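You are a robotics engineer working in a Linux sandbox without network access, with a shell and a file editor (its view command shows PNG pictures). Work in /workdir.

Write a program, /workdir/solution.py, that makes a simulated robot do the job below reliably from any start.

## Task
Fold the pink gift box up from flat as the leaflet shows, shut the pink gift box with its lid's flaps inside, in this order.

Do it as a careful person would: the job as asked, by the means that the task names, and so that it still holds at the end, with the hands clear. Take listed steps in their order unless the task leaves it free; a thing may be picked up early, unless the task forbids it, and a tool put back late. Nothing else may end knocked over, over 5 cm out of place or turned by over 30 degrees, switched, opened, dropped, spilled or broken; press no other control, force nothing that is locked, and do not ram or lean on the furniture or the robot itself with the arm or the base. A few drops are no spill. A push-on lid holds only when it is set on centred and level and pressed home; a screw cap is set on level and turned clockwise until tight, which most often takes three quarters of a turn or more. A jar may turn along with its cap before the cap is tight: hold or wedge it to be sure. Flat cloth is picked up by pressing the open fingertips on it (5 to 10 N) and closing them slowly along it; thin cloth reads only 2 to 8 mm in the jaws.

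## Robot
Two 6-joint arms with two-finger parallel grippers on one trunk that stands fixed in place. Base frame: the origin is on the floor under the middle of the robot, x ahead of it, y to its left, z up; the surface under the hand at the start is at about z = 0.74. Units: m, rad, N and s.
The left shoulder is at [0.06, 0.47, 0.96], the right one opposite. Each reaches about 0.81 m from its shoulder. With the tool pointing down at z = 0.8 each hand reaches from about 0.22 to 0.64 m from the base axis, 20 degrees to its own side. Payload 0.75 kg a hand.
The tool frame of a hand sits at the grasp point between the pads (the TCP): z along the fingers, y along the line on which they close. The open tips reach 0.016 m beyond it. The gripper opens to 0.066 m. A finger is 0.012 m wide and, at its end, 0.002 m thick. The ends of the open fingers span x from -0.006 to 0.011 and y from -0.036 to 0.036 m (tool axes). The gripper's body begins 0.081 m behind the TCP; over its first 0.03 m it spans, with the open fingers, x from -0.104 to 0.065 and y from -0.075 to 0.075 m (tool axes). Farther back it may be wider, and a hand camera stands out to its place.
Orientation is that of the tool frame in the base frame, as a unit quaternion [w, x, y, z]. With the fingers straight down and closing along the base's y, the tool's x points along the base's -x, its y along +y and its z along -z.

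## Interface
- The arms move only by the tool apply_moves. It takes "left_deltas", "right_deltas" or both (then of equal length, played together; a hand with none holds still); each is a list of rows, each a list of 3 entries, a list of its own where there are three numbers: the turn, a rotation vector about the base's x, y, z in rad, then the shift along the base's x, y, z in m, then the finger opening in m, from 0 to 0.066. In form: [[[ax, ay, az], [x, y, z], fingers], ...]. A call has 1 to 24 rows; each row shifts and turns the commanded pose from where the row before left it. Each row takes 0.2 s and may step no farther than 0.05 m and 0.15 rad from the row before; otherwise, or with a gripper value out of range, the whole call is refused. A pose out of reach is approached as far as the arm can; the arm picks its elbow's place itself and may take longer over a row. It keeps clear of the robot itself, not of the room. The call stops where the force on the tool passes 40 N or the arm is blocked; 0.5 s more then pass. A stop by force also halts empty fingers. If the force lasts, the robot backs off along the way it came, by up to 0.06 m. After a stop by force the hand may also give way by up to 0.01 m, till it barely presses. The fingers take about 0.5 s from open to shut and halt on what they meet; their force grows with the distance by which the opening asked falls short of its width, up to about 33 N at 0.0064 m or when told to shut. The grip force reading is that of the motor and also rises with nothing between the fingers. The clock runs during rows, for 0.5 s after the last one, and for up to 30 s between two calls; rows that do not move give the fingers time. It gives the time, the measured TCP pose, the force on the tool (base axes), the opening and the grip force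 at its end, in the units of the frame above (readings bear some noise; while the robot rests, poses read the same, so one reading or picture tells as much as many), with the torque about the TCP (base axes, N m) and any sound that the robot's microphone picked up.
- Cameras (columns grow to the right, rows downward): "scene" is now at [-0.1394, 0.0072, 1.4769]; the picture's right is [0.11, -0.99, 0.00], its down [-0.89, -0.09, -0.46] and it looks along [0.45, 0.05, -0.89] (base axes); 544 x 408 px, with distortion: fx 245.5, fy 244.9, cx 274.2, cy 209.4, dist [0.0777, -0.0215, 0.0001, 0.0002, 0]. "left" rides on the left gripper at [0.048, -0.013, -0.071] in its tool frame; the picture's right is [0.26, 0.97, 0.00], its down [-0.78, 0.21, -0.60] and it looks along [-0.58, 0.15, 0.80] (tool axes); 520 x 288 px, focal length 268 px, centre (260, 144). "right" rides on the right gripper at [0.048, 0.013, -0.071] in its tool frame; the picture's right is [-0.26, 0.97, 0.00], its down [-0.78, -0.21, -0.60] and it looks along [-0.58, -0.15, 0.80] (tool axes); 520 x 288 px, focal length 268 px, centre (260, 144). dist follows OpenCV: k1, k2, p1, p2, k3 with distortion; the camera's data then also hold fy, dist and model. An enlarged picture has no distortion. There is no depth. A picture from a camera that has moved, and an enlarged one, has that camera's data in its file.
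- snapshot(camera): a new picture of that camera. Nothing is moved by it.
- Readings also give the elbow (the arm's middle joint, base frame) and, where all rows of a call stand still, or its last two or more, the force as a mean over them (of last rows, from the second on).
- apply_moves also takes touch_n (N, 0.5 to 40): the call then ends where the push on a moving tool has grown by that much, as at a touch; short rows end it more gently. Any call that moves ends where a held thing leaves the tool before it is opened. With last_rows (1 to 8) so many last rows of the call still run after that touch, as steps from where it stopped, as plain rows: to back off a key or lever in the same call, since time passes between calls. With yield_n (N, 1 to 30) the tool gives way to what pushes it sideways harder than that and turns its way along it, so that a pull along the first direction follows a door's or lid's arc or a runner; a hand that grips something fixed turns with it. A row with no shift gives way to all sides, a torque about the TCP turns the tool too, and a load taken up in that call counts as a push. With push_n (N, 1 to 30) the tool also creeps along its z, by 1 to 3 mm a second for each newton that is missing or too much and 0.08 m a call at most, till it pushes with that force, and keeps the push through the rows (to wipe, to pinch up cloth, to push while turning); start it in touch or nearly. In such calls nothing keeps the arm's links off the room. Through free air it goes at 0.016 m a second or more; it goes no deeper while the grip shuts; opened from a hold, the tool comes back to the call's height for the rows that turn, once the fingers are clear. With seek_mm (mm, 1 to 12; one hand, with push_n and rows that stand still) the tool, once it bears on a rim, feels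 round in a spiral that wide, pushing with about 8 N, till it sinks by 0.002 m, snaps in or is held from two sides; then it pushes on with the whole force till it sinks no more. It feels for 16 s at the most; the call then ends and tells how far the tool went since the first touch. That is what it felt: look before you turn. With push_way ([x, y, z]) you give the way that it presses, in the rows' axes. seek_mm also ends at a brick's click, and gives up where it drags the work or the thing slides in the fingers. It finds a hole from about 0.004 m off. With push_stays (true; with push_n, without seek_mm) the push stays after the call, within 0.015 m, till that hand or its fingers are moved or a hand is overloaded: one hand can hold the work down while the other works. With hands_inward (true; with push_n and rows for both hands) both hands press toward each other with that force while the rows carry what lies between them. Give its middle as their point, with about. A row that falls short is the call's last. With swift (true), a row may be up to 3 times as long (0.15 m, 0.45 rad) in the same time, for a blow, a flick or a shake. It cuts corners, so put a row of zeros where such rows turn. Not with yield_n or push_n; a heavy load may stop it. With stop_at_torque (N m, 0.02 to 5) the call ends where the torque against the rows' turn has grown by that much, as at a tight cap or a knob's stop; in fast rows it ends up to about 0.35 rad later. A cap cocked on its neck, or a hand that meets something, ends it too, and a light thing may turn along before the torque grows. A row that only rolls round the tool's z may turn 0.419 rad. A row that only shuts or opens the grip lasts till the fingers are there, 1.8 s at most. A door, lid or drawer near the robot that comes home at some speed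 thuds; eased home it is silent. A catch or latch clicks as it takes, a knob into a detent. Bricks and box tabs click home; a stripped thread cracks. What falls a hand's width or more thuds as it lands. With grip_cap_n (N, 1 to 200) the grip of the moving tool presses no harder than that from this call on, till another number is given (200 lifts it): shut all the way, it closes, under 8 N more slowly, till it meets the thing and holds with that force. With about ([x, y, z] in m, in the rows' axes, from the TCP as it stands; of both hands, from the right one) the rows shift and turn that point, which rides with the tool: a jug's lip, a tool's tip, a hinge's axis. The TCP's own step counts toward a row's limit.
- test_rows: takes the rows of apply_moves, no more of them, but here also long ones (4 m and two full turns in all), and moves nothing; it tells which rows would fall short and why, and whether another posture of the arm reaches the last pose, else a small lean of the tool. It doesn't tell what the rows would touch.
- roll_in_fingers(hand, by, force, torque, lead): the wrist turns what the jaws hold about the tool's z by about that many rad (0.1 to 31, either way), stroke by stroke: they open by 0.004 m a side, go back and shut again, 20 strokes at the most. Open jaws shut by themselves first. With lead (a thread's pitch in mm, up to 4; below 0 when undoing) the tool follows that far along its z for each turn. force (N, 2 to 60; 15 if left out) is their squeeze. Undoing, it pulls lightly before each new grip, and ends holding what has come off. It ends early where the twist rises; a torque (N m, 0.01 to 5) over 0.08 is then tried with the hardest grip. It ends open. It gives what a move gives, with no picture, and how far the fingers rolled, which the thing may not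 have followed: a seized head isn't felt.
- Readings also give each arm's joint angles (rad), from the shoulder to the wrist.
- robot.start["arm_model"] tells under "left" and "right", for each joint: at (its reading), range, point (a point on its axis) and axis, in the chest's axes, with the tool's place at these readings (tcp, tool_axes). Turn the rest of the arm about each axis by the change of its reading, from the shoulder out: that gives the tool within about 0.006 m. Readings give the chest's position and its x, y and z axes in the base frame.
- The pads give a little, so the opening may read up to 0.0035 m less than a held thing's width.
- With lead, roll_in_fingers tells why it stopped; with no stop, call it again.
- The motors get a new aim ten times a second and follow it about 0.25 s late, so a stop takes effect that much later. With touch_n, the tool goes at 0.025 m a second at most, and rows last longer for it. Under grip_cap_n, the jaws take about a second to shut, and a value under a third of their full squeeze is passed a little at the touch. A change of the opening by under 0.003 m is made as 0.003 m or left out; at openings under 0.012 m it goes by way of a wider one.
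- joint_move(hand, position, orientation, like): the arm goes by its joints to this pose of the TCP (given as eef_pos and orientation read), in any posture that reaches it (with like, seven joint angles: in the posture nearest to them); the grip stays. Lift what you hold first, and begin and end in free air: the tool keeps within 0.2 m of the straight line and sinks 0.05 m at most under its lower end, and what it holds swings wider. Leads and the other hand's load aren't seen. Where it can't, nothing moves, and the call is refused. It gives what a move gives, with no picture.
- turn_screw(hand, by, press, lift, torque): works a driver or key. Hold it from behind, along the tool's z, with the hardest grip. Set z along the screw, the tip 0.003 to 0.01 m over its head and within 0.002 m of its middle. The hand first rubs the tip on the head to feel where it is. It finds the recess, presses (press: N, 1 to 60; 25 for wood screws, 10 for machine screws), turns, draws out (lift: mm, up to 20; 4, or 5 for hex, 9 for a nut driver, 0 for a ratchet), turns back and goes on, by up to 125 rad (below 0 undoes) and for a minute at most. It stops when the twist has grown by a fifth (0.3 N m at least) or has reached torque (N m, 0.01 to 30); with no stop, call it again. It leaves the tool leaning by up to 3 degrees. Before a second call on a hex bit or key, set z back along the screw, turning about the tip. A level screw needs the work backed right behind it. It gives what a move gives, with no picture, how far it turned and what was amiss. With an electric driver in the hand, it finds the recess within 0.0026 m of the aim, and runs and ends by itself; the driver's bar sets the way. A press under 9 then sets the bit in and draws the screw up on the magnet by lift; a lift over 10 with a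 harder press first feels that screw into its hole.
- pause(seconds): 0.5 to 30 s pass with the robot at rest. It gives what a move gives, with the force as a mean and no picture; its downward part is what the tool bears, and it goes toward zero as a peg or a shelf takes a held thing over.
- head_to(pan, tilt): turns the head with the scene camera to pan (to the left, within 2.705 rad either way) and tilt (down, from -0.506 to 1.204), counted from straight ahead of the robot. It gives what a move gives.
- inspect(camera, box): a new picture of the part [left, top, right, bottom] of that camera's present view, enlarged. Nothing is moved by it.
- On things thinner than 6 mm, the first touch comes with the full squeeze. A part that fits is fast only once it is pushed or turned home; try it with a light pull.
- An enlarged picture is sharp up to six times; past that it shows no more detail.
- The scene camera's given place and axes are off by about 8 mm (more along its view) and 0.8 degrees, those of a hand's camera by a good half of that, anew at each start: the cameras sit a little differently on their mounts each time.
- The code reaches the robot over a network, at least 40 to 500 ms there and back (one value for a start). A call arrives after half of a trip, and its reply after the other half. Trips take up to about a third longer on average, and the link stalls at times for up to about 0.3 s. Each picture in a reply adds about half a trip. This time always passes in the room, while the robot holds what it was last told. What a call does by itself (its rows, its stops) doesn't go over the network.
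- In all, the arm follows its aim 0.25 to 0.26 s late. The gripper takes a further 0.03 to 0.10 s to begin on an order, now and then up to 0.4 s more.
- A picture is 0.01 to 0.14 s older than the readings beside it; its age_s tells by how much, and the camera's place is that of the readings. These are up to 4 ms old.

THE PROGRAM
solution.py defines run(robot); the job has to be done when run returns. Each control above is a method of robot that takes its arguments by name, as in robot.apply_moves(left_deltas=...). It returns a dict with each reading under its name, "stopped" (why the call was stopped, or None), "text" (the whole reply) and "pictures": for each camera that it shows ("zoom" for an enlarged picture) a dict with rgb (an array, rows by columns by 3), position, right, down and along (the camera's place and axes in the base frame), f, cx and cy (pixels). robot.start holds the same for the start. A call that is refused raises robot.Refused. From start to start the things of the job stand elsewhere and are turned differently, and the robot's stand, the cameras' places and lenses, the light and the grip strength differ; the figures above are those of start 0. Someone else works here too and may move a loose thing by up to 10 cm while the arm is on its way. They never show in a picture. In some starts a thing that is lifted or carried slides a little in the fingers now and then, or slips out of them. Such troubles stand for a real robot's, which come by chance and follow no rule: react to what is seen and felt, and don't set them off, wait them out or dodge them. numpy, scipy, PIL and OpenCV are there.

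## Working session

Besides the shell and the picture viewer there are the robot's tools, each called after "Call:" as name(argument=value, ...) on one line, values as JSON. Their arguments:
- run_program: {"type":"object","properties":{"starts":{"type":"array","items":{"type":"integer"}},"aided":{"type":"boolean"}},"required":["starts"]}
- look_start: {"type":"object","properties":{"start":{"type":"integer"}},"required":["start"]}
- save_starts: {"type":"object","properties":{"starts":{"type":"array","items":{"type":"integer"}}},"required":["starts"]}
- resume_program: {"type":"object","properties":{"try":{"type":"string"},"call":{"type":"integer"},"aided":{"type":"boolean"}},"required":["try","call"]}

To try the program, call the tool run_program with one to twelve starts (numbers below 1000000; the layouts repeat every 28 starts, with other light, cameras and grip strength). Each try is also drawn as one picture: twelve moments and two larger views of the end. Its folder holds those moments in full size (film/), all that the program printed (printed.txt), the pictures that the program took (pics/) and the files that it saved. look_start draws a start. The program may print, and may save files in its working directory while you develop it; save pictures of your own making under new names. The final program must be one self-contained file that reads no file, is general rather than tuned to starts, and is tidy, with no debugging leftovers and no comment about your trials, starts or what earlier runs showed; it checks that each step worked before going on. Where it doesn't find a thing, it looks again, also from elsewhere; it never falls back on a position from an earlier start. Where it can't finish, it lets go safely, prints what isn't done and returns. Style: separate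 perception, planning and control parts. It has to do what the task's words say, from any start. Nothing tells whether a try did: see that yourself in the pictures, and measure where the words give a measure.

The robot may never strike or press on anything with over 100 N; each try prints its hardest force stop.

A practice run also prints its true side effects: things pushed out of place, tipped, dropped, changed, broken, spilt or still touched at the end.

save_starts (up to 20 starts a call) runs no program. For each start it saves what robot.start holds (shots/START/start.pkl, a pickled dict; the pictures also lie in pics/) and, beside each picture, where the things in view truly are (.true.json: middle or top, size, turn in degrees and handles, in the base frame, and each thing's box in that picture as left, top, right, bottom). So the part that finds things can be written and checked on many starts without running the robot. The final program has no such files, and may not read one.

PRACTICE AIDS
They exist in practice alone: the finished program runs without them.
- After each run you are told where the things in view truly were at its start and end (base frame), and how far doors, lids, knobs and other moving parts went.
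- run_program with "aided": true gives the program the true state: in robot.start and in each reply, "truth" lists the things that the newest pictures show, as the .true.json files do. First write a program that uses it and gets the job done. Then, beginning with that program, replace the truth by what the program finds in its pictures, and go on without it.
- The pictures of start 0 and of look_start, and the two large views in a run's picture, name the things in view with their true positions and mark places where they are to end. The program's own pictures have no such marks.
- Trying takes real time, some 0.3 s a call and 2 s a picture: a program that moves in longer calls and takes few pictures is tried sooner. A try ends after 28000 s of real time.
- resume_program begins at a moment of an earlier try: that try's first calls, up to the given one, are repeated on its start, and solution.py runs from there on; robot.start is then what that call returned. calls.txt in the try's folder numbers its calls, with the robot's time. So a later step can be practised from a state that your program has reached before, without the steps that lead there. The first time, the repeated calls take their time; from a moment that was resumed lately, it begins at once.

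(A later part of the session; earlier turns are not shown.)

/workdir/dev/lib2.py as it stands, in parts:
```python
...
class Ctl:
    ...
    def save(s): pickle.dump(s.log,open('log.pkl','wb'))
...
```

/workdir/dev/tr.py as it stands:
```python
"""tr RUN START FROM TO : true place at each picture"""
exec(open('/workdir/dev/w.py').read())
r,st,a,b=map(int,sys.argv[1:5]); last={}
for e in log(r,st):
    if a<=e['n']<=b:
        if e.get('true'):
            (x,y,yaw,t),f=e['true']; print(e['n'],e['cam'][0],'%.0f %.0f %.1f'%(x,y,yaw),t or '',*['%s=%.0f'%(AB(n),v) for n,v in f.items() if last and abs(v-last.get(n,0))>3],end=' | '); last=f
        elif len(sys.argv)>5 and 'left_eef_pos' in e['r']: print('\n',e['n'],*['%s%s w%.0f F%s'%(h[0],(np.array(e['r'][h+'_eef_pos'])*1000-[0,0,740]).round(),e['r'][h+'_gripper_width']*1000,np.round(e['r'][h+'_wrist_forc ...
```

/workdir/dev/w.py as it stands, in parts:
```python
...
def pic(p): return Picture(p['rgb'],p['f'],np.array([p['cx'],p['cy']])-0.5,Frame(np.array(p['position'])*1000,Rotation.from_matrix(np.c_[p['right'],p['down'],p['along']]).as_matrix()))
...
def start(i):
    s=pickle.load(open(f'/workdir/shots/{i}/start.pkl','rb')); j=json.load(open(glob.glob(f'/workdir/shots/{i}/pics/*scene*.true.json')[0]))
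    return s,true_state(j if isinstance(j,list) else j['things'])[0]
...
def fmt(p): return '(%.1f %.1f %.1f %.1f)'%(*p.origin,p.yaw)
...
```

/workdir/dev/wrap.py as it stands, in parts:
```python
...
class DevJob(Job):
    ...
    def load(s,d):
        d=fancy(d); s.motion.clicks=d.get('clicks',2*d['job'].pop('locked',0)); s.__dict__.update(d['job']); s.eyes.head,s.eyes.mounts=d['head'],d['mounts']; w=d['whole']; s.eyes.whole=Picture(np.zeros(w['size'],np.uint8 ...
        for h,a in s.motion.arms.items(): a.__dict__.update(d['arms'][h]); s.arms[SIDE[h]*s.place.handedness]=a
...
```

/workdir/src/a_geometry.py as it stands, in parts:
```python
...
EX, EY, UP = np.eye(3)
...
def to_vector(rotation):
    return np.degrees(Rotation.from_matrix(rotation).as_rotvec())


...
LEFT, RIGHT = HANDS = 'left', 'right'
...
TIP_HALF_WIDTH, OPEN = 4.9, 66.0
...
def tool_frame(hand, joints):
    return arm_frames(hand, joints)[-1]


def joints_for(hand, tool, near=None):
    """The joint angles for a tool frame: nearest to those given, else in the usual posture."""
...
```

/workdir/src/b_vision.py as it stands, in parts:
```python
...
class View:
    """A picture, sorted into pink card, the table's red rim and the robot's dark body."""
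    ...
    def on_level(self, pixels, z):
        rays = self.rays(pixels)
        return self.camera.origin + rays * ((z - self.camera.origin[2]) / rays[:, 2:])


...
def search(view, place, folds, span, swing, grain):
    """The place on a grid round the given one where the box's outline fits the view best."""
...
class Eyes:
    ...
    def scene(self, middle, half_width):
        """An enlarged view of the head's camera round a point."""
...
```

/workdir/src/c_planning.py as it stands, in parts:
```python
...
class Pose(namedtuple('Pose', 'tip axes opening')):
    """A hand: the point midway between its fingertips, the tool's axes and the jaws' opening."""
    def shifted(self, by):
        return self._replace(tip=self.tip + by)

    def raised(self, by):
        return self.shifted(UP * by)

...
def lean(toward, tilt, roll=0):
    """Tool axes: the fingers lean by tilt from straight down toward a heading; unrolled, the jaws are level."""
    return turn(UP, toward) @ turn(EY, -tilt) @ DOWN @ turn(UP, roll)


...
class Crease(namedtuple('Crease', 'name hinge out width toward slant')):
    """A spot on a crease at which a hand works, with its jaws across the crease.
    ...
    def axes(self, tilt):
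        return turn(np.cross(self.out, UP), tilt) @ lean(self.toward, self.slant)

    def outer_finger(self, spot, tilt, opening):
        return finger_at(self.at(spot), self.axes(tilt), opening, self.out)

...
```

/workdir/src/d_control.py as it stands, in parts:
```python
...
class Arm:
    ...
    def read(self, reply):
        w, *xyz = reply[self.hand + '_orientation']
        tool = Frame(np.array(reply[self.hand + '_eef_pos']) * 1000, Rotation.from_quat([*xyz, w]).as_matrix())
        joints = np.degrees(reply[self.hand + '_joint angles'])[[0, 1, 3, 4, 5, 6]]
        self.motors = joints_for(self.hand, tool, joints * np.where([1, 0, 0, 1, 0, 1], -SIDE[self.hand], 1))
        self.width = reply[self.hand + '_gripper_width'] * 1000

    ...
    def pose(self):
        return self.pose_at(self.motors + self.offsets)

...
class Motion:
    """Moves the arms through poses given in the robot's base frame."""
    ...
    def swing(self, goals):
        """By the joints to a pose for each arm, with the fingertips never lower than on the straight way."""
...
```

```bash
cd /workdir && for s in 13 15 14; do dev/o 72 $s | sed -n '/== raising the back/,$p' | cut -c1-200 | sed 's/IW=[0-9]*(saw [0-9]*) //; s/WT=[0-9]*(saw [0-9]*)//'; done
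```

```text
471 == raising the back wall t=820
490 !! stopped in row 21 (left hand): the force on the tool passed its limit at 40 N 
490 MISHAP a move was stopped in row 21 (left hand): the force on the tool passed its limit at 40 N
491   . 387 167 1 lid=65 BW=13
500  seen 387 125 1.3   lid=29  FBE=71
500 == raising the back wall t=864
520 !! stopped in row 22 (left hand): the force on the tool passed its limit at 41 N 
520 MISHAP a move was stopped in row 22 (left hand): the force on the tool passed its limit at 41 N
521   . 385 169 1 lid=59 BW=14
530  seen 385 136 0.6   
530 == raising the back wall t=916
550 !! stopped in row 22 (left hand): the force on the tool passed its limit at 40 N 
550 MISHAP a move was stopped in row 22 (left hand): the force on the tool passed its limit at 40 N
551   . 384 165 1 lid=59 BW=17
560  seen 384 123 0.3    BW=4 FBE=77
560 == raising the back wall t=970
580 !! stopped in row 22 (left hand): the force on the tool passed its limit at 40 N 
580 MISHAP a move was stopped in row 22 (left hand): the force on the tool passed its limit at 40 N
581   . 385 141 -0 lid=37 IW=108 WT=72 BW=53 FBE=86 NBE=86
590  seen 383 68 -2.2   flap=57 lid=23  BW=20 FBE=80
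590 == raising the back wall t=1030
590 UNDONE raising the back wall
590 end t=1030
453 == raising the back wall t=985
472 !! stopped in row 21 (left hand): the force on the tool passed its limit at 41 N 
472 MISHAP a move was stopped in row 21 (left hand): the force on the tool passed its limit at 41 N
473   . 389 146 -0 lid=81 BW=12
480  seen 386 75 -1.3   lid=38 
480 == raising the back wall t=1042
488 !! stopped in row 21 (left hand): the force on the tool passed its limit at 40 N 
488 MISHAP a move was stopped in row 21 (left hand): the force on the tool passed its limit at 40 N
489   . 389 162 -0 lid=59 BW=14
498  seen 390 116 0.3    FBE=73
498 == raising the back wall t=1090
506 !! stopped in row 21 (left hand): the force on the tool passed its limit at 40 N 
506 MISHAP a move was stopped in row 21 (left hand): the force on the tool passed its limit at 40 N
507   . 391 199 1 lid=53 BW=18
516  seen 391 145 0.9    BW=5 FBE=78
516 == raising the back wall t=1140
548  seen 383 79 -0.3   lid=34  BW=39 FBE=84
548 == shutting the lid t=1226
555   . shut_o 386 80 0 L[-90 21 20]e[2 1 0]w2
576   . swing_ 414 26 0 IW=92 lid=47 WT=87 BW=52 L[ 0 108 65]e[ 0 2 -2]w66 F[ 1 -52 46]e[1 2 3]w0
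578   . swing_ 414 26 -0 IW=91 lid=49 WT=88 BW=77 NBE=88 FBE=88 L[ 3 72 54]e[ 3 5 -4]w66 F[ 1 -53 46]e[1 2 3]w0
580   . swing_ 414 25 -0 IW=89 lid=63 WT=90 BW=91 NBE=90 FBE=90 L[ 2 54 50]e[2 2 1]w66 F[ 1 -51 46]e[1 3 3]w0
582   . swing_ 414 25 -0 flap=58 IW=89 lid=68 WT=90 BW=87 NBE=89 FBE=89 L[ 2 56 49]e[2 3 1]w66 F[ 1 -51 46]e[1 3 3]w0
588  seen 413 22 -0.9   flap=58 IW=89 lid=69 WT=90 BW=84 NBE=89(saw 84) FBE=89(saw 83)
594   . tuck_f 417 21 -0 flap=63 lid=73 L[ 3 57 52]e[2 3 3]w66 F[ 2 -51 90]e[ 2 3 -1]w44
596   . tuck_f 415 20 -1 flap=111 L[ 2 53 53]e[ 1 -1 5]w66 F[ -1 -40 89]e[-1 8 1]w36
598   . tuck_f 410 13 -2 flap=144 L[-2 48 54]e[-3 -6 6]w66 F[ -8 -25 91]e[-8 19 4]w30
600   . tuck_f 410 13 -2 flap=139 lid=75 L[-2 46 55]e[-4 -8 7]w66 F[ -9 -25 67]e[-9 25 9]w30
602   . tuck_f 418 -1 -2 flap=120 lid=74 BW=91 L[ 1 58 43]e[ 0 4 -5]w66 F[ -1 -56 67]e[-1 12 6]w54
604   . tuck_f 419 0 -1 flap=120 lid=86 L[ 1 58 43]e[-0 4 -6]w66 F[ 1 -55 56]e[ 1 14 14]w56
607   . tuck_f 419 -1 -0 flap=98 lid=81 L[ 2 120 122]e[ 1 2 -1]w66 F[ 1 -60 65]e[1 9 4]w52
614  seen 392 -105 15.9   flap=81 lid=49 BW=50 NBE=86 FBE=86
614 == shutting the lid t=1373
621   . shut_o 391 -103 16 lid=77 BW=38 F[-91 22 21]e[0 2 1]w2
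625  track 414 31 0.0 tilt 11 ERR -22 -3 -3.5
629  track 438 28 3.8 tilt 12 ERR -10 4 -2.1
633  track 431 17 2.2 tilt 12 ERR 12 11 10.0
637  track 395 17 -10.1 tilt 11 ERR -20 -8 0.2
651   . shut_o 392 16 -10 lid=44 BW=38 L[-94 21 17]e[-3 1 -3]w2
669   . swing_ 418 26 0 L[ 1 107 66]e[ 1 1 -1]w66 F[ -1 -54 46]e[0 2 3]w0
671   . swing_ 418 26 0 lid=52 BW=79 NBE=89 FBE=89 L[ 2 71 55]e[ 2 4 -4]w66 F[ -1 -55 46]e[0 2 3]w0
673   . swing_ 418 26 0 lid=64 BW=91 NBE=90 FBE=90 L[ 1 53 49]e[1 1 0]w66 F[ -1 -53 46]e[0 3 3]w0
675   . swing_ 418 26 0 lid=67 BW=88 NBE=89 FBE=89 L[ 1 54 49]e[1 1 1]w66 F[ -1 -54 46]e[0 3 3]w0
681  seen 417 22 -0.6   flap=78(saw 88) lid=70 BW=84 NBE=89(saw 84) FBE=89(saw 83)
687   . tuck_f 419 25 0 flap=91 L[ 0 58 51]e[1 3 2]w66 F[ -2 -44 88]e[-2 4 1]w38
689   . tuck_f 416 20 -1 flap=115 L[-1 53 53]e[ 0 -3 5]w66 F[ -6 -38 91]e[-6 10 3]w35
691   . tuck_f 412 14 -2 flap=140 lid=67 L[-4 48 54]e[-3 -7 6]w66 F[-12 -29 91]e[-12 15  4]w30
693   . tuck_f 412 14 -1 flap=138 lid=76 L[-5 47 55]e[-4 -8 7]w66 F[-12 -30 66]e[-12 21  8]w30
695   . tuck_f 420 -4 -2 flap=119 lid=74 BW=90 L[-2 59 43]e[-1 4 -5]w66 F[ -3 -60 67]e[-3 8 6]w54
697   . tuck_f 420 -3 -1 flap=118 lid=87 BW=86 L[-2 60 42]e[-1 4 -6]w66 F[ -2 -59 54]e[-2 10 13]w56
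700   . tuck_f 420 -2 -1 flap=96 lid=82 L[ -2 120 122]e[ 0 1 -0]w66 F[ -2 -63 65]e[-2 7 4]w52
707  seen 396 -95 12.7   flap=82 lid=51 BW=50 NBE=86 FBE=86
707 == shutting the lid t=1560
714   . shut_o 396 -93 13 lid=77 BW=38 F[-90 21 21]e[1 1 2]w2
718  track 414 30 0.0 tilt 9 ERR 0 -1 -5.5
722 MISHAP the box is not in sight
723   . 418 22 5 lid=77 BW=38 F[-91 10 22]e[-1 3 2]w2
732  seen 418 21 5.3  ERR -2 16 -0.0 BW=41(saw 48)
732 == shutting the lid t=1611
735  track 418 21 5.3  ERR -2 16 -0.0
741  track 418 21 5.3  ERR -2 16 -0.1
744   . swing_ 417 21 5 L[ -0 106 64]e[-0 -0 -3]w66 F[ -1 -55 41]e[-1 0 -2]w0
746   . swing_ 417 21 5 lid=55 BW=66 FBE=88 L[-2 65 55]e[-2 -2 -3]w66 F[ -1 -55 41]e[-1 0 -2]w0
748   . swing_ 417 21 5 lid=69 BW=83 NBE=89 FBE=89 L[-3 46 50]e[-3 -6 2]w66 F[ -1 -53 41]e[-1 2 -2]w0
750   . swing_ 417 21 5 lid=69 BW=83 NBE=89 FBE=89 L[-1 51 48]e[-1 -2 -0]w66 F[ -1 -54 41]e[-1 2 -2]w0
756  seen 417 18 4.7   lid=67 BW=83 NBE=89(saw 85) FBE=89(saw 83)
762   . tuck_f 418 23 5 lid=73 L[-0 72 49]e[1 2 0]w66 F[ -1 -46 87]e[-1 2 -0]w39
764   . tuck_f 414 26 4 flap=93 lid=69 L[-2 64 53]e[-1 -6 5]w66 F[ -7 -36 95]e[-7 10 7]w36
766   . tuck_f 411 24 3 flap=130 lid=70 L[-4 62 53]e[-2 -8 5]w66 F[-10 -26 91]e[-10 16  5]w29
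768   . tuck_f 411 24 3 flap=132 lid=80 BW=86 L[-4 62 54]e[-2 -8 5]w66 F[-10 -31 62]e[-10 18  5]w29
770   . tuck_f 420 12 4 flap=90 lid=85 BW=86 L[-2 73 40]e[-0 3 -8]w66 F[ -1 -60 62]e[-1 6 1]w52
772   . tuck_f 419 12 4 flap=87 lid=93 BW=89 L[-2 74 40]e[-0 4 -9]w66 F[ -2 -64 41]e[-2 4 0]w52
775   . tuck_f 419 12 4 flap=87 lid=92 BW=87 L[ 0 135 118]e[ 2 1 -2]w66 F[ -2 -63 60]e[-2 5 -1]w52
780  seen 419 12 3.8   flap=87 lid=92(saw 108) BW=87 NBE=89(saw 85) FBE=89(saw 84)
780 == end t=1714
780 UNDONE None
780 end t=1714
452 == raising the back wall t=821
459  track 381 79 0.6 tilt 1 ERR 4 1 0.4
485  seen 384 79 0.6    lid=4 BW=34
485 == shutting the lid t=882
491   . shut_o 384 79 1 L[-92 18 19]e[-1 -2 -1]w2
513   . swing_ 415 19 0 IW=89 WT=90 lid=9 NBE=88 BW=71 FBE=88 L[ -1 111 66]e[-1 5 -1]w66 F[ -1 -55 45]e[-0 1 2]w0
515   . swing_ 415 19 0 IW=88 WT=91 lid=19 NBE=90 BW=91 FBE=90 L[ 2 71 59]e[2 4 0]w66 F[ -1 -55 45]e[-0 0 2]w0
517   . swing_ 415 19 0 IW=88 WT=92 lid=61 NBE=90 BW=91 FBE=90 L[ 3 53 52]e[3 0 4]w66 F[ -1 -55 45]e[-0 1 2]w0
519   . swing_ 415 19 0 IW=87 WT=92 lid=60 NBE=90 BW=91 FBE=90 L[ 3 53 52]e[3 1 4]w66 F[ -1 -55 45]e[-0 1 2]w0
525  seen 415 17 -0.3   IW=87 WT=92 lid=58 NBE=90(saw 84) BW=91 FBE=90(saw 82)
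531   . tuck_f 419 16 1 flap=67 lid=65 L[ 3 58 54]e[3 3 6]w66 F[ 4 -54 94]e[4 3 4]w43
533   . tuck_f 416 17 -0 flap=98 lid=64 L[ 2 53 56]e[ 2 -2 7]w66 F[ -1 -42 95]e[-1 10 6]w36
535   . tuck_f 415 14 -1 flap=126 lid=62 BW=86 L[ 1 51 56]e[ 1 -4 8]w66 F[ -2 -33 98]e[-2 14 11]w29
537   . tuck_f 415 14 -1 flap=134 lid=75 BW=87 L[ 1 51 57]e[ 1 -4 9]w66 F[ -3 -37 69]e[-3 17 11]w29
539   . tuck_f 418 8 -1 flap=91 lid=78 L[ 3 58 47]e[ 3 3 -2]w66 F[ 1 -62 68]e[1 9 7]w52
541   . tuck_f 419 8 -2 flap=87 lid=81 BW=86 L[ 2 58 46]e[ 2 4 -2]w66 F[ 2 -59 66]e[ 2 14 25]w51
544   . tuck_f 418 6 -1 flap=76 lid=79 BW=87 F[ 1 -64 70]e[1 9 8]w52
551  seen 397 -104 9.1   flap=75 lid=46 NBE=86 BW=50 FBE=86
551 == shutting the lid t=997
558   . shut_o 395 -104 8 flap=91 lid=68 BW=38 F[-94 21 23]e[-3 1 3]w2
562  track 414 28 -0.3 tilt 6 ERR 6 -7 3.6
566  track 411 31 -2.2 tilt 7 ERR 7 -7 4.1
578  track 412 30 -1.9  ERR -0 27 -0.2
578 MISHAP the box has moved
579   . 412 30 -2 BW=41
590  seen 412 30 -1.9   BW=41
590 == shutting the lid t=1067
601   . swing_ 412 30 -2 BW=51 L[ 1 108 64]e[ 1 2 -3]w66 F[ -2 -54 45]e[-2 2 2]w0
603   . swing_ 412 30 -2 lid=50 NBE=89 BW=79 FBE=89 L[ 2 69 54]e[ 2 3 -5]w66 F[ -2 -54 45]e[-2 1 2]w0
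605   . swing_ 412 30 -2 lid=64 NBE=90 BW=91 FBE=90 L[ 3 52 49]e[ 3 -1 1]w66 F[ -2 -54 45]e[-2 2 2]w0
607   . swing_ 412 30 -2 lid=66 NBE=90 BW=89 FBE=90 L[ 3 53 49]e[3 0 1]w66 F[ -2 -54 45]e[-2 2 2]w0
613  seen 410 24 -3.8   lid=68 NBE=89(saw 84) BW=83 FBE=89(saw 84)
619   . tuck_f 412 24 -3 lid=72 L[ 1 61 53]e[4 2 5]w66 F[ 1 -47 90]e[1 2 2]w41
621   . tuck_f 409 21 -4 flap=107 L[-1 54 56]e[ 2 -6 8]w66 F[ -4 -39 93]e[-4 8 4]w34
623   . tuck_f 408 20 -4 flap=130 L[-1 53 57]e[ 2 -7 8]w66 F[ -5 -31 95]e[-5 11 8]w31
625   . tuck_f 408 19 -4 flap=136 lid=77 L[-2 51 57]e[ 1 -9 9]w66 F[ -6 -32 67]e[-6 17 9]w29
627   . tuck_f 411 9 -5 flap=94 lid=80 BW=89 L[ 2 61 47]e[ 4 1 -2]w66 F[ -2 -62 63]e[-2 4 3]w52
629   . tuck_f 411 9 -5 flap=91 lid=89 BW=89 L[ 1 61 46]e[ 4 1 -2]w66 F[ -2 -64 48]e[-2 3 6]w52
632   . tuck_f 411 9 -5 flap=90 lid=87 BW=86 F[ -2 -64 61]e[-2 3 -0]w52
637  seen 411 9 -4.7   flap=90 lid=87 NBE=89(saw 84) BW=86 FBE=89(saw 84)
637 == shutting the lid t=1162
648   . swing_ 411 9 -5 flap=83 lid=95 L[ -1 105 67]e[-1 -1 0]w66 F[ 0 -54 45]e[0 1 2]w0
650   . swing_ 411 9 -5 flap=84 lid=94 L[-0 66 57]e[-0 -1 -2]w66 F[ -0 -54 45]e[-0 0 2]w0
652   . swing_ 411 9 -5 flap=87 lid=92 BW=90 L[ 2 52 50]e[ 2 -1 1]w66 F[ -0 -53 45]e[-0 2 2]w0
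654   . swing_ 411 8 -5 flap=87 lid=92 BW=90 L[ 2 52 50]e[ 2 -0 1]w66 F[ 0 -54 45]e[0 1 2]w0
660  seen 408 3 -4.7   flap=86  lid=93(saw 99) NBE=89(saw 84) FBE=89(saw 84)
660 MISHAP the lid does not stand over the box
661   . 408 3 -5 L[ 5 56 51]e[ 3 -0 3]w66
667  seen 408 3 -4.7  ERR 1 3 0.1  lid=93(saw 99) NBE=89(saw 84) FBE=89(saw 84)
667 == end t=1233
667 UNDONE None
667 end t=1233
```

```bash
cd /workdir && python3 - <<'E'
import json,glob,pickle
for i in range(20):
    f=glob.glob(f'shots/{i}/pics/*scene.true.json')
    if not f: print(i,'none'); continue
    t=json.load(open(f[0]))
    t=t if isinstance(t,list) else t.get('things',t)
    print(i,[(x['name'][:14],[round(v*1000) for v in x.get('centre',x.get('top'))[:2]]) for x in t if x['name'] in('pink gift box','leaflet')])
E
grep -h '^[0-9]* cal' runs/064*/out.txt runs/072*/out.txt
```

```text
0 [('pink gift box', [471, 2]), ('leaflet', [743, -90])]
1 [('pink gift box', [488, -23])]
2 [('pink gift box', [483, -78]), ('leaflet', [725, -51])]
3 [('pink gift box', [467, -48])]
4 [('pink gift box', [491, -42])]
5 [('pink gift box', [480, -45])]
6 [('pink gift box', [472, -111]), ('leaflet', [727, 0])]
7 [('pink gift box', [457, -88])]
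8 [('pink gift box', [472, -6]), ('leaflet', [741, 20])]
9 [('pink gift box', [452, -16]), ('leaflet', [741, 20])]
10 [('pink gift box', [463, -47]), ('leaflet', [744, 35])]
11 [('pink gift box', [431, -38]), ('leaflet', [698, 27])]
12 [('pink gift box', [474, -43]), ('leaflet', [744, 44])]
13 [('pink gift box', [454, -30]), ('leaflet', [745, 50])]
14 [('pink gift box', [463, -54]), ('leaflet', [741, 16])]
15 [('pink gift box', [469, -45]), ('leaflet', [740, 32])]
16 [('pink gift box', [443, -13])]
17 [('pink gift box', [453, 46]), ('leaflet', [712, 114])]
18 [('pink gift box', [462, -69]), ('leaflet', [741, 20])]
19 [('pink gift box', [454, -96]), ('leaflet', [736, 19])]
45 cal [-1.8 -0.3  0.5  3.2 -1.6 -2.3] [-0.2 -0.1  0.4 -1.7  1.9 -0.8] edge 317 469 -3
45 cal [ 0.6 -0.2 -0.3 -2.6 -0.2  1.8] [-0.8 -0.5  0.7  1.1 -0.2 -0.6] edge 321 485 -82
45 cal [ 0.9 -0.5  0.6 -1.7 -0.7  2.2] [ 0.3 -0.2  0.2 -0.3 -1.6 -1.1] edge 322 471 -47
45 cal [-0.8  0.1 -0.2  1.8 -0.9 -1.2] [-0.6 -0.2  0.1  0.9  0.4  1.3] edge 322 492 -44
45 cal [ 0.   0.1 -0.1 -2.1 -3.8  0.3] [-0.3 -0.3  0.7 -2.  -1.  -3.4] edge 328 487 -55
45 cal [-1.6  0.2 -0.3  3.7  0.2 -1.3] [ 1.9  0.2 -0.4 -5.7  0.5 -2.9] edge 318 471 -112
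45 cal [-0.7 -0.1  0.1  1.9 -0.9 -0.4] [-0.3 -0.1 -0.1  1.1 -0.1  1.8] edge 321 459 -87
45 cal [-2.3 -0.3  0.9  6.  -1.5  2.1] [-1.2 -0.4  0.5  2.6  1.  -0.1] edge 316 469 -5
45 cal [ 0.4 -0.5  0.4 -0.4 -0.8  0.2] [-0.4 -0.3  0.1  1.9 -1.3 -0.2] edge 324 468 -44
45 cal [-0.8  0.1  0.1  2.7  0.1 -0.7] [-0.3 -0.1  0.1  1.2 -0.1  0. ] edge 268 430 -37
45 cal [-1.8 -0.1 -0.1  2.3 -1.9 -3.3] [-1.6 -0.1 -0.2  2.   2.8  2.4] edge 317 473 -48
45 cal [-0.1 -0.4  0.5  0.  -1.2  2.1] [-2.4 -0.3  0.2  6.3  0.5  1.9] edge 320 455 -29
45 cal [ 0.4 -0.2  0.5 -2.2 -0.2 -4. ] [-0.7 -0.1  0.3  0.4  2.6  1. ] edge 315 458 -57
45 cal [ 1.4 -0.3  0.2 -4.6 -1.1  1.1] [ 0.7 -0.   0.2 -3.1 -0.9  1.8] edge 322 473 -50
45 cal [ 0.3 -0.3  0.6  0.2  0.3 -2.7] [ 2.1  0.2 -0.3 -4.5 -0.6 -3.9] edge 318 444 -12
45 cal [-0.9 -0.1  0.3  4.   0.4 -0.3] [-0.5 -0.2  0.1  2.9 -0.9  1.9] edge 319 452 -11
```

```bash
cd /workdir && cat dev/w.py; python3 - <<'E'
from PIL import Image
ims=[Image.open(f'/workdir/shots/{i}/pics/000_scene.png').convert('RGB') for i in (11,17,10,6)]
W,H=ims[0].size
m=Image.new('RGB',(2*W,2*H))
for k,im in enumerate(ims): m.paste(im,((k%2)*W,(k//2)*H))
m.save('/tmp/m.png')
E
```

```text
import pickle,glob,json,sys,time
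for f in sorted(glob.glob('/workdir/src/*.py')): exec(compile(open(f).read(),f,'exec'))
np.set_printoptions(precision=1,suppress=True,linewidth=200)
NAMES={'left side':'near side','right side':'far side','left front ear':'near front ear','right front ear':'far front ear','left back ear':'near back ear','right back ear':'far back ear','left lid wing':'near wing','right lid wing':'far wing','lid flap':'flap'}
def pic(p): return Picture(p['rgb'],p['f'],np.array([p['cx'],p['cy']])-0.5,Frame(np.array(p['position'])*1000,Rotation.from_matrix(np.c_[p['right'],p['down'],p['along']]).as_matrix()))
def true_state(T,folds=None):
    t={x['name'].replace('pink gift box','').strip():x for x in T if x['name'].startswith('pink gift box')}; f=dict(folds or FLAT)
    for n,x in t.items():
        if 'now' in x: f[NAMES.get(n,n)]=x['now']
    if '' not in t: return None,f
    c=np.array(t['']['centre'])*1000; a=[]
    for n,off in (('left side',np.pi),('right side',0),('back wall',np.pi/2),('front wall',-np.pi/2)):
        if n in t: d=np.array(t[n]['pivot'])*1000-c; a.append(np.exp(1j*(np.arctan2(d[1],d[0])-off)))
    return Frame.level((c[0],c[1],740),np.degrees(np.angle(sum(a))) if a else t['']['yaw']),f
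def draw(p,v,place,folds,k=2):
    im=cv2.resize(np.ascontiguousarray(p.rgb),None,fx=k,fy=k,interpolation=cv2.INTER_CUBIC); m=cv2.resize(v.hidden,None,fx=k,fy=k)>0.5; im[m]=im[m]//2+np.array([0,0,60],np.uint8)
    e=Shape(folds).outline(v,place); o=border_offsets(v,e,3)
    for px,d in zip(e.pixels,o): cv2.circle(im,tuple(int(round(x)) for x in ((px+0.5)*k-0.5)*16),int(0.9*k*16),(0,255,0) if abs(d)<1 else (255,255,0) if abs(d)<2 else (255,0,0),-1,cv2.LINE_AA,4)
    return im
def sheet(ims,cols,W=1500,fn='/tmp/m.png'):
    w=W//cols; ims=[cv2.resize(i,(w,int(w*i.shape[0]/i.shape[1])),interpolation=cv2.INTER_AREA) for i in ims]; rows=[]
    for k in range(0,len(ims),cols):
        r=ims[k:k+cols]; h=max(i.shape[0] for i in r); r=np.hstack([np.pad(i,((0,h-i.shape[0]),(0,0),(0,0))) for i in r]); rows.append(np.pad(r,((0,0),(0,w*cols-r.shape[1]),(0,0))))
    cv2.imwrite(fn,np.vstack(rows)[...,::-1])
def start(i):
    s=pickle.load(open(f'/workdir/shots/{i}/start.pkl','rb')); j=json.load(open(glob.glob(f'/workdir/shots/{i}/pics/*scene*.true.json')[0]))
    return s,true_state(j if isinstance(j,list) else j['things'])[0]
def log(run,st='*'): return pickle.load(open(glob.glob(f'/workdir/runs/{run:03d}_start{st}/log.pkl')[0],'rb'))
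def rtool(r,h): q=r[h+'_orientation']; return Frame(np.array(r[h+'_eef_pos'])*1000,Rotation.from_quat(list(q[1:])+list(q[:1])).as_matrix())
def rjoints(r,h): return joints_for(h,rtool(r,h),np.degrees(r[h+'_joint angles'])[[0,1,3,4,5,6]]*([-1,1,1,-1,1,-1] if h==LEFT else 1))
def fmt(p): return '(%.1f %.1f %.1f %.1f)'%(*p.origin,p.yaw)
def fancy(o):
    if isinstance(o,tuple) and o and o[0]=='F': return Frame(o[1],o[2])
    if isinstance(o,tuple) and o and o[0]=='A': return np.array(o[1])
    if isinstance(o,dict): return {k:fancy(v) for k,v in o.items()}
    return o
AB=lambda n:''.join(w[0] for w in n.split()).upper() if ' ' in n else n
def shots(L):
    """yields (entry, Picture) with calibrated cameras"""
    ck=fancy([e['check'] for e in L if 'check' in e][-1]); last=None
    for e in L:
        if 'left_eef_pos' in e['r']: last=e['r']
        if 'pic' in e:
            p=pic({**e['pic'],'rgb':np.ascontiguousarray(cv2.imdecode(e['pic']['rgb'],1)[...,::-1])}); h=e['cam']
            yield e,p._replace(camera=p.camera@ck['head'] if h=='scene' else hand_camera(h,p.camera,rjoints(last,h),ck['arms'][h]['offsets'],ck['mounts'][h]))
def surveys(L):
    """yields (last entry, pictures) for each read_creases"""
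    S=list(shots(L))
    for k,(e,p) in enumerate(S):
        if e['cam']!='scene' and (k+1==len(S) or S[k+1][0]['cam']=='scene') and 'finding' not in e['task'] or e.get('check') and e['cam']!='scene':
            j=k
            while S[j][0]['cam']!='scene': j-=1
            yield e,[q for _,q in S[j:k+1]]
```

View /tmp/m.png

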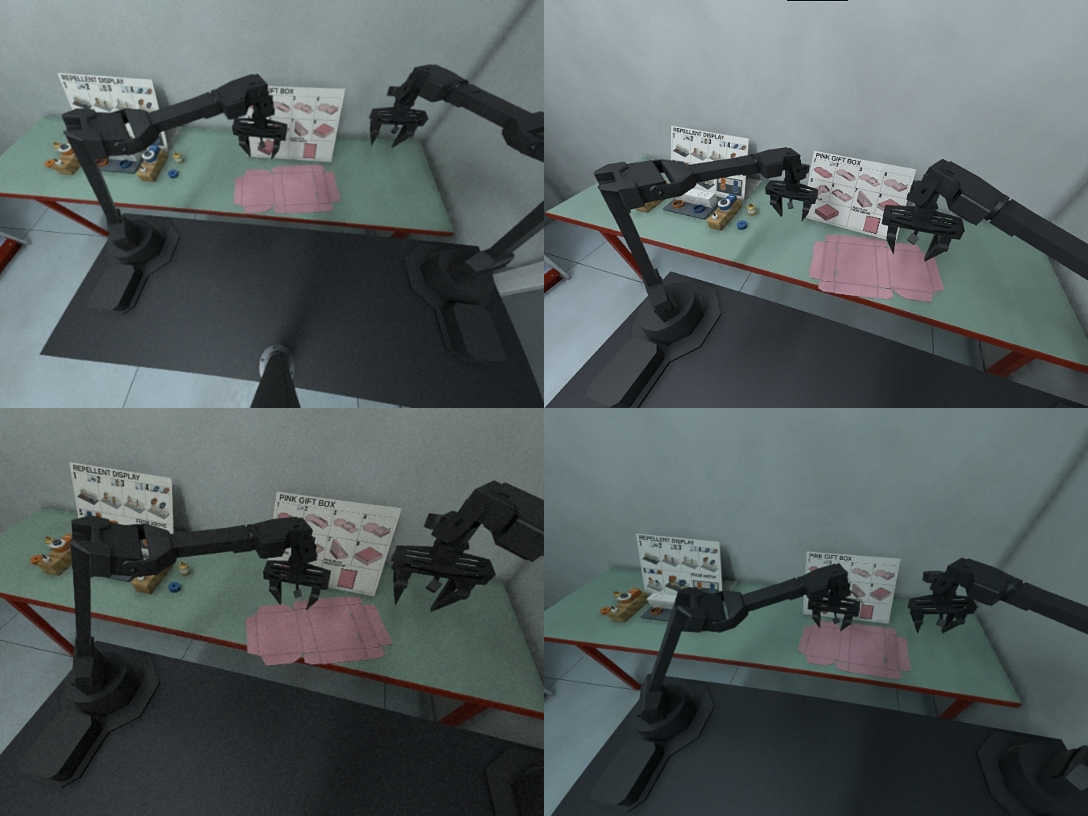

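```bash
cd /workdir && python3 - <<'E'
exec(open('/workdir/dev/w.py').read())
for i in range(20):
    s,pl=start(i); p=s['pictures']['scene']
    K=np.array([[p['f'],0,p['cx']-.5],[0,p.get('fy',p['f']),p['cy']-.5],[0,0,1]]); rgb=cv2.undistort(np.ascontiguousarray(p['rgb']),K,np.array(p['dist']))
    v=View(pic({**p,'rgb':rgb})); rim=v.rim; cols=np.flatnonzero(rim.any(0)); P=v.on_level(np.c_[cols,rim.argmax(0)[cols]-.5],740); m=abs(P[:,1])<400
    c=np.polyfit(P[m,1],P[m,0],1)
    print(i,'edge %.0f slope %.1f'%(np.median(P[m,0]),np.degrees(c[0])), 'box',fmt(pl), 'tcp z %.0f'%(s['left_eef_pos'][2]*1000), s['chest position'])
E
python3 dev/tr.py 72 11 60 70 r
```

```text
0 edge 308 slope -0.8 box (471.0 2.0 740.0 -1.4) tcp z 984 [-0.0001, 0.0001, 0.96]
1 edge 311 slope -0.9 box (488.0 -23.0 740.0 10.9) tcp z 1025 [-0.0001, 0.0001, 0.9601]
2 edge 314 slope 0.8 box (483.0 -78.0 740.0 -176.9) tcp z 1072 [0.0, -0.0001, 0.96]
3 edge 318 slope 1.0 box (467.0 -48.0 740.0 0.5) tcp z 1044 [0.0002, -0.0001, 0.9599]
4 edge 325 slope 0.4 box (491.0 -42.0 740.0 4.0) tcp z 1065 [0.0001, 0.0, 0.96]
5 edge 321 slope 0.2 box (480.0 -45.0 740.0 -2.4) tcp z 1069 [0.0, 0.0, 0.96]
6 edge 310 slope -0.2 box (472.0 -111.0 740.0 -1.2) tcp z 993 [0.0002, -0.0001, 0.9598]
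7 edge 315 slope -0.3 box (457.0 -88.0 740.0 1.5) tcp z 1048 [-0.0001, -0.0, 0.96]
8 edge 320 slope -1.1 box (472.0 -6.0 740.0 -13.6) tcp z 1023 [-0.0001, 0.0, 0.9602]
9 edge 311 slope -0.0 box (452.0 -16.0 740.0 -8.7) tcp z 988 [0.0001, -0.0, 0.9599]
10 edge 287 slope 0.4 box (463.0 -47.0 740.0 20.5) tcp z 968 [-0.0, -0.0, 0.9599]
11 edge 265 slope -0.4 box (431.0 -38.0 740.0 9.1) tcp z 1026 [-0.0002, 0.0001, 0.96]
12 edge 318 slope -0.4 box (474.0 -43.0 740.0 18.4) tcp z 1026 [0.0001, 0.0001, 0.9601]
13 edge 334 slope -0.7 box (454.0 -30.0 740.0 17.8) tcp z 967 [-0.0001, -0.0001, 0.96]
14 edge 305 slope -0.8 box (463.0 -54.0 740.0 3.2) tcp z 1005 [-0.0001, -0.0, 0.9599]
15 edge 293 slope -0.1 box (469.0 -45.0 740.0 11.7) tcp z 1020 [0.0001, 0.0, 0.9601]
16 edge 304 slope 0.6 box (443.0 -13.0 740.0 -7.7) tcp z 998 [0.0, 0.0001, 0.9602]
17 edge 311 slope -0.3 box (453.0 46.0 740.0 -169.6) tcp z 993 [-0.0001, 0.0, 0.96]
18 edge 313 slope 0.9 box (462.0 -69.0 740.0 0.3) tcp z 1052 [0.0, -0.0, 0.96]
19 edge 328 slope 0.2 box (454.0 -96.0 740.0 -11.2) tcp z 1005 [-0.0, -0.0001, 0.9599]

 60 r[305. -41.  22.] w0 F[ 6. 10.  1.] 
 61 r[308. -40.  90.] w0 F[ 0. -0. -6.] 62 s 366 4 0.0  | 
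 63 r[309. -39.  92.] w0 F[ 1.  2. -6.] 64 s 366 4 0.0  | 
 65 r[309. -39.  92.] w0 F[ 0.  1. -4.] 
 66 r[309. -38.  93.] w0 F[ 1.  1. -5.] 
 67 r[309. -39.  93.] w0 F[ 1.  1. -5.] 
 68 r[255. -47.  61.] w66 F[ 0. -2. -2.] 69 s 366 4 0.3  | 
 70 r[255. -46.  62.] w66 F[-0. -2. -3.] 
```

View /workdir/runs/072_start11/film.png

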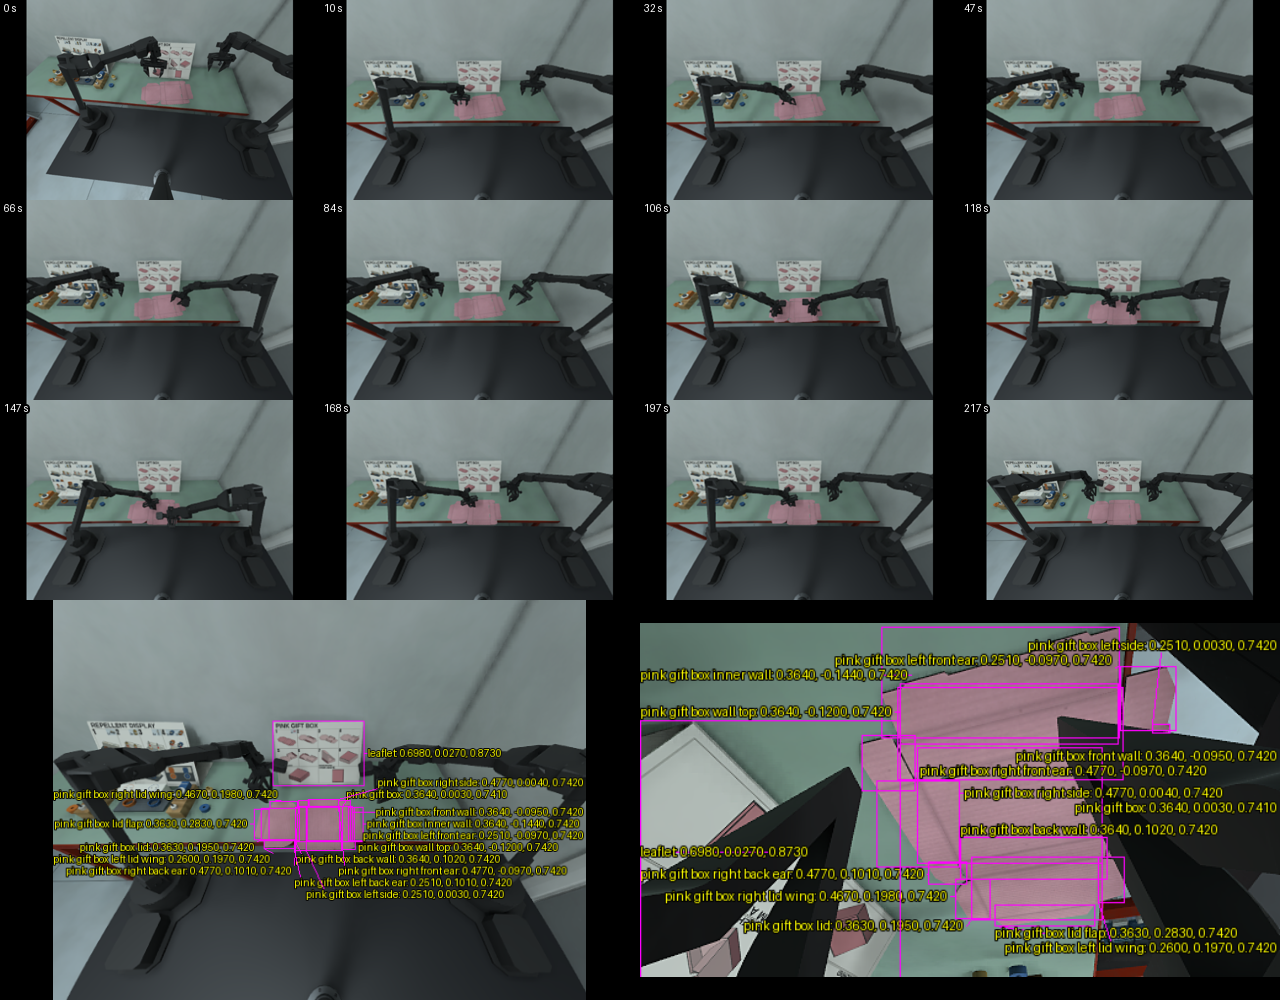

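```bash
cd /workdir && cat src/a_geometry.py src/b_vision.py src/c_planning.py src/d_control.py > solution.py && cat >> solution.py <<'E'

def run(robot):
    m=Motion(robot); arm=m.arms[RIGHT]
    first=[True]
    def ok(pose):
        cur=tool_frame(RIGHT,arm.command); hi=pose.raised(100).tool; lo=pose.tool
        rows=[[np.radians(to_vector(hi.axes@cur.axes.T)).tolist(),((hi.origin-cur.origin)/1000).tolist(),pose.opening/1000],[[0,0,0],[0,0,-0.1],pose.opening/1000]]
        t=robot.test_rows(right_deltas=rows)['text']
        if 'body' in t and first[0]: first[0]=False; print(t[:600])
        return 'body' not in t
    m.swing({arm:Pose(np.array([330,-60,900.]),lean(90,20),OPEN)})
    for tilt,slant,opening,z in [(-18,20,66,-14),(-18,0,66,-14),(-18,40,66,-14),(-10,20,66,-7),(-10,0,66,-7),(-10,40,66,-7),(0,20,66,0),(10,20,66,0),(0,20,0,-12),(10,20,0,-12),(20,20,0,-12),(-18,20,66,10),(-18,20,66,30),(-18,20,66,50)]:
        c=Crease('x',np.array([0,-45,740.]),-EX,0,90,slant); a,b=150,330
        for _ in range(6):
            x=(a+b)/2
            if ok(c.outer_finger((-x,z),tilt,opening)): b=x
            else: a=x
        print(tilt,slant,opening,z,'min outer tip x %.0f'%b)
E
```

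```text
(no output)
```

Call:
run_program(starts=[11], aided=true)

```text
start 11: the program ran to its end; ended at 19 s after 85 calls; force stops 0; side effects: none; picture: runs/073_start11/film.png
truly, at the start (base frame, m): pink gift box middle [0.431, -0.038, 0.741], turned 9.0 degrees; pink gift box inner wall middle [0.454, -0.184, 0.741], turned to 0.0 degrees (shut 90.0, open 0.0); pink gift box left lid wing middle [0.299, 0.137, 0.741], turned to 0.0 degrees (shut 90.0, open 0.0); pink gift box wall top middle [0.45, -0.16, 0.741], turned to -0.0 degrees (shut 90.0, open 0.0); pink gift box left back ear middle [0.304, 0.041, 0.741], turned to 0.0 degrees (shut 90.0, open 0.0); pink gift box lid middle [0.401, 0.151, 0.741], turned to 0.0 degrees (shut 90.0, open 0.0); pink gift box back wall middle [0.416, 0.059, 0.741], turned to -0.0 degrees (shut 90.0, open 0.0); pink gift box front wall middle [0.446, -0.136, 0.741], turned to -0.0 degrees (shut 90.0, open 0.0); pink gift box left front ear middle [0.335, -0.155, 0.741], turned to -0.0 degrees (shut 90.0, open 0.0); pink gift box lid flap middle [0.388, 0.238, 0.741], turned to 0.0 degrees (shut 90.0, open 0.0); pink gift box left side middle [0.319, -0.056, 0.741], turned to 0.0 degrees (shut 90.0, open 0.0); pink gift box right front ear middle [0.558, -0.12, 0.741], turned to -0.0 degrees (shut 90.0, open 0.0); pink gift box right lid wing middle [0.503, 0.169, 0.741], turned to 0.0 degrees (shut 90.0, open 0.0); pink gift box right back ear middle [0.527, 0.075, 0.741], turned to 0.0 degrees (shut 90.0, open 0.0); pink gift box right side middle [0.543, -0.021, 0.741], turned to 0.0 degrees (shut 90.0, open 0.0); leaflet middle [0.698, 0.027, 0.873], turned -90.0 degrees
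truly, at the end (base frame, m): pink gift box middle [0.431, -0.038, 0.741], turned 9.0 degrees; pink gift box left side middle [0.319, -0.056, 0.741], turned to 0.0 degrees (shut 90.0, open 0.0); pink gift box left front ear middle [0.335, -0.155, 0.741], turned to -0.0 degrees (shut 90.0, open 0.0); pink gift box left back ear middle [0.304, 0.041, 0.741], turned to 0.0 degrees (shut 90.0, open 0.0); pink gift box front wall middle [0.446, -0.136, 0.741], turned to -0.0 degrees (shut 90.0, open 0.0); pink gift box back wall middle [0.416, 0.059, 0.741], turned to -0.0 degrees (shut 90.0, open 0.0); pink gift box wall top middle [0.45, -0.16, 0.741], turned to -0.0 degrees (shut 90.0, open 0.0); pink gift box inner wall middle [0.454, -0.184, 0.741], turned to 0.0 degrees (shut 90.0, open 0.0); pink gift box left lid wing middle [0.299, 0.137, 0.741], turned to 0.0 degrees (shut 90.0, open 0.0); pink gift box right side middle [0.543, -0.021, 0.741], turned to 0.0 degrees (shut 90.0, open 0.0); pink gift box lid middle [0.401, 0.151, 0.741], turned to 0.0 degrees (shut 90.0, open 0.0); pink gift box right back ear middle [0.527, 0.075, 0.741], turned to 0.0 degrees (shut 90.0, open 0.0); pink gift box lid flap middle [0.388, 0.238, 0.741], turned to 0.0 degrees (shut 90.0, open 0.0); pink gift box right lid wing middle [0.503, 0.169, 0.741], turned to 0.0 degrees (shut 90.0, open 0.0); leaflet middle [0.698, 0.027, 0.873], turned -90.0 degrees
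truly, parts that move: pink gift box inner wall turns from 90 (shut) to 0 (open) degrees: 0 at the start, 0 to 0 on the way, 0 at the end; pink gift box left lid wing turns from 90 (shut) to 0 (open) degrees: 0 at the start, 0 to 0 on the way, 0 at the end; pink gift box wall top turns from 90 (shut) to 0 (open) degrees: -0 at the start, -0 to -0 on the way, -0 at the end; pink gift box left back ear turns from 90 (shut) to 0 (open) degrees: 0 at the start, 0 to 0 on the way, 0 at the end; pink gift box lid turns from 90 (shut) to 0 (open) degrees: 0 at the start, 0 to 0 on the way, 0 at the end; pink gift box back wall turns from 90 (shut) to 0 (open) degrees: -0 at the start, -0 to -0 on the way, -0 at the end; pink gift box front wall turns from 90 (shut) to 0 (open) degrees: -0 at the start, -0 to -0 on the way, -0 at the end; pink gift box left front ear turns from 90 (shut) to 0 (open) degrees: -0 at the start, -0 to -0 on the way, -0 at the end
right hand would fall short: row 2 (row 2: the arm would meet the robot's body; short by 0.04 m and 0.0 rad; no clear posture reaches the last pose from here; it does with the tool turned by [-0.192, 0.175, 0.0] rad about the base axes)
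-18 20 66 -14 min outer tip x 254
-18 0 66 -14 min outer tip x 254
-18 40 66 -14 min outer tip x 153
-10 20 66 -7 min outer tip x 237
-10 0 66 -7 min outer tip x 240
-10 40 66 -7 min outer tip x 237
0 20 66 0 min outer tip x 220
10 20 66 0 min outer tip x 206
0 20 0 -12 min outer tip x 254
10 20 0 -12 min outer tip x 240
20 20 0 -12 min outer tip x 220
-18 20 66 10 min outer tip x 248
-18 20 66 30 min outer tip x 226
-18 20 66 50 min outer tip x 218
```

```bash
cd /workdir && cat src/a_geometry.py src/b_vision.py src/c_planning.py src/d_control.py > solution.py && cat >> solution.py <<'E'

def run(robot):
    m=Motion(robot); arm=m.arms[RIGHT]
    def ok(pose):
        cur=tool_frame(RIGHT,arm.command); hi=pose.shifted((70,0,0)).tool
        rows=[[np.radians(to_vector(hi.axes@cur.axes.T)).tolist(),((hi.origin-cur.origin)/1000).tolist(),pose.opening/1000],[[0,0,0],[-0.07,0,0],pose.opening/1000]]
        t=robot.test_rows(right_deltas=rows)['text']
        r=re.search(r'row 2: (.*?); short by ([\d.]+)',t)
        return 'ok' if 'short' not in t else (r.group(1)[-14:]+' '+r.group(2) if r else t[:80])
    m.swing({arm:Pose(np.array([330,-60,900.]),lean(90,20),OPEN)})
    for tilt,z in [(-18,-14),(-18,5),(-18,25),(-12,-9)]:
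      for slant in (20,30,40,50,60):
        c=Crease('x',np.array([0,-45,740.]),-EX,0,90,slant)
        print(tilt,z,slant,[ok(c.outer_finger((-x,z),tilt,66)) for x in (210,235)],joints_for(RIGHT,c.outer_finger((-225,z),tilt,66).tool).round())
E
```

```text
(no output)
```

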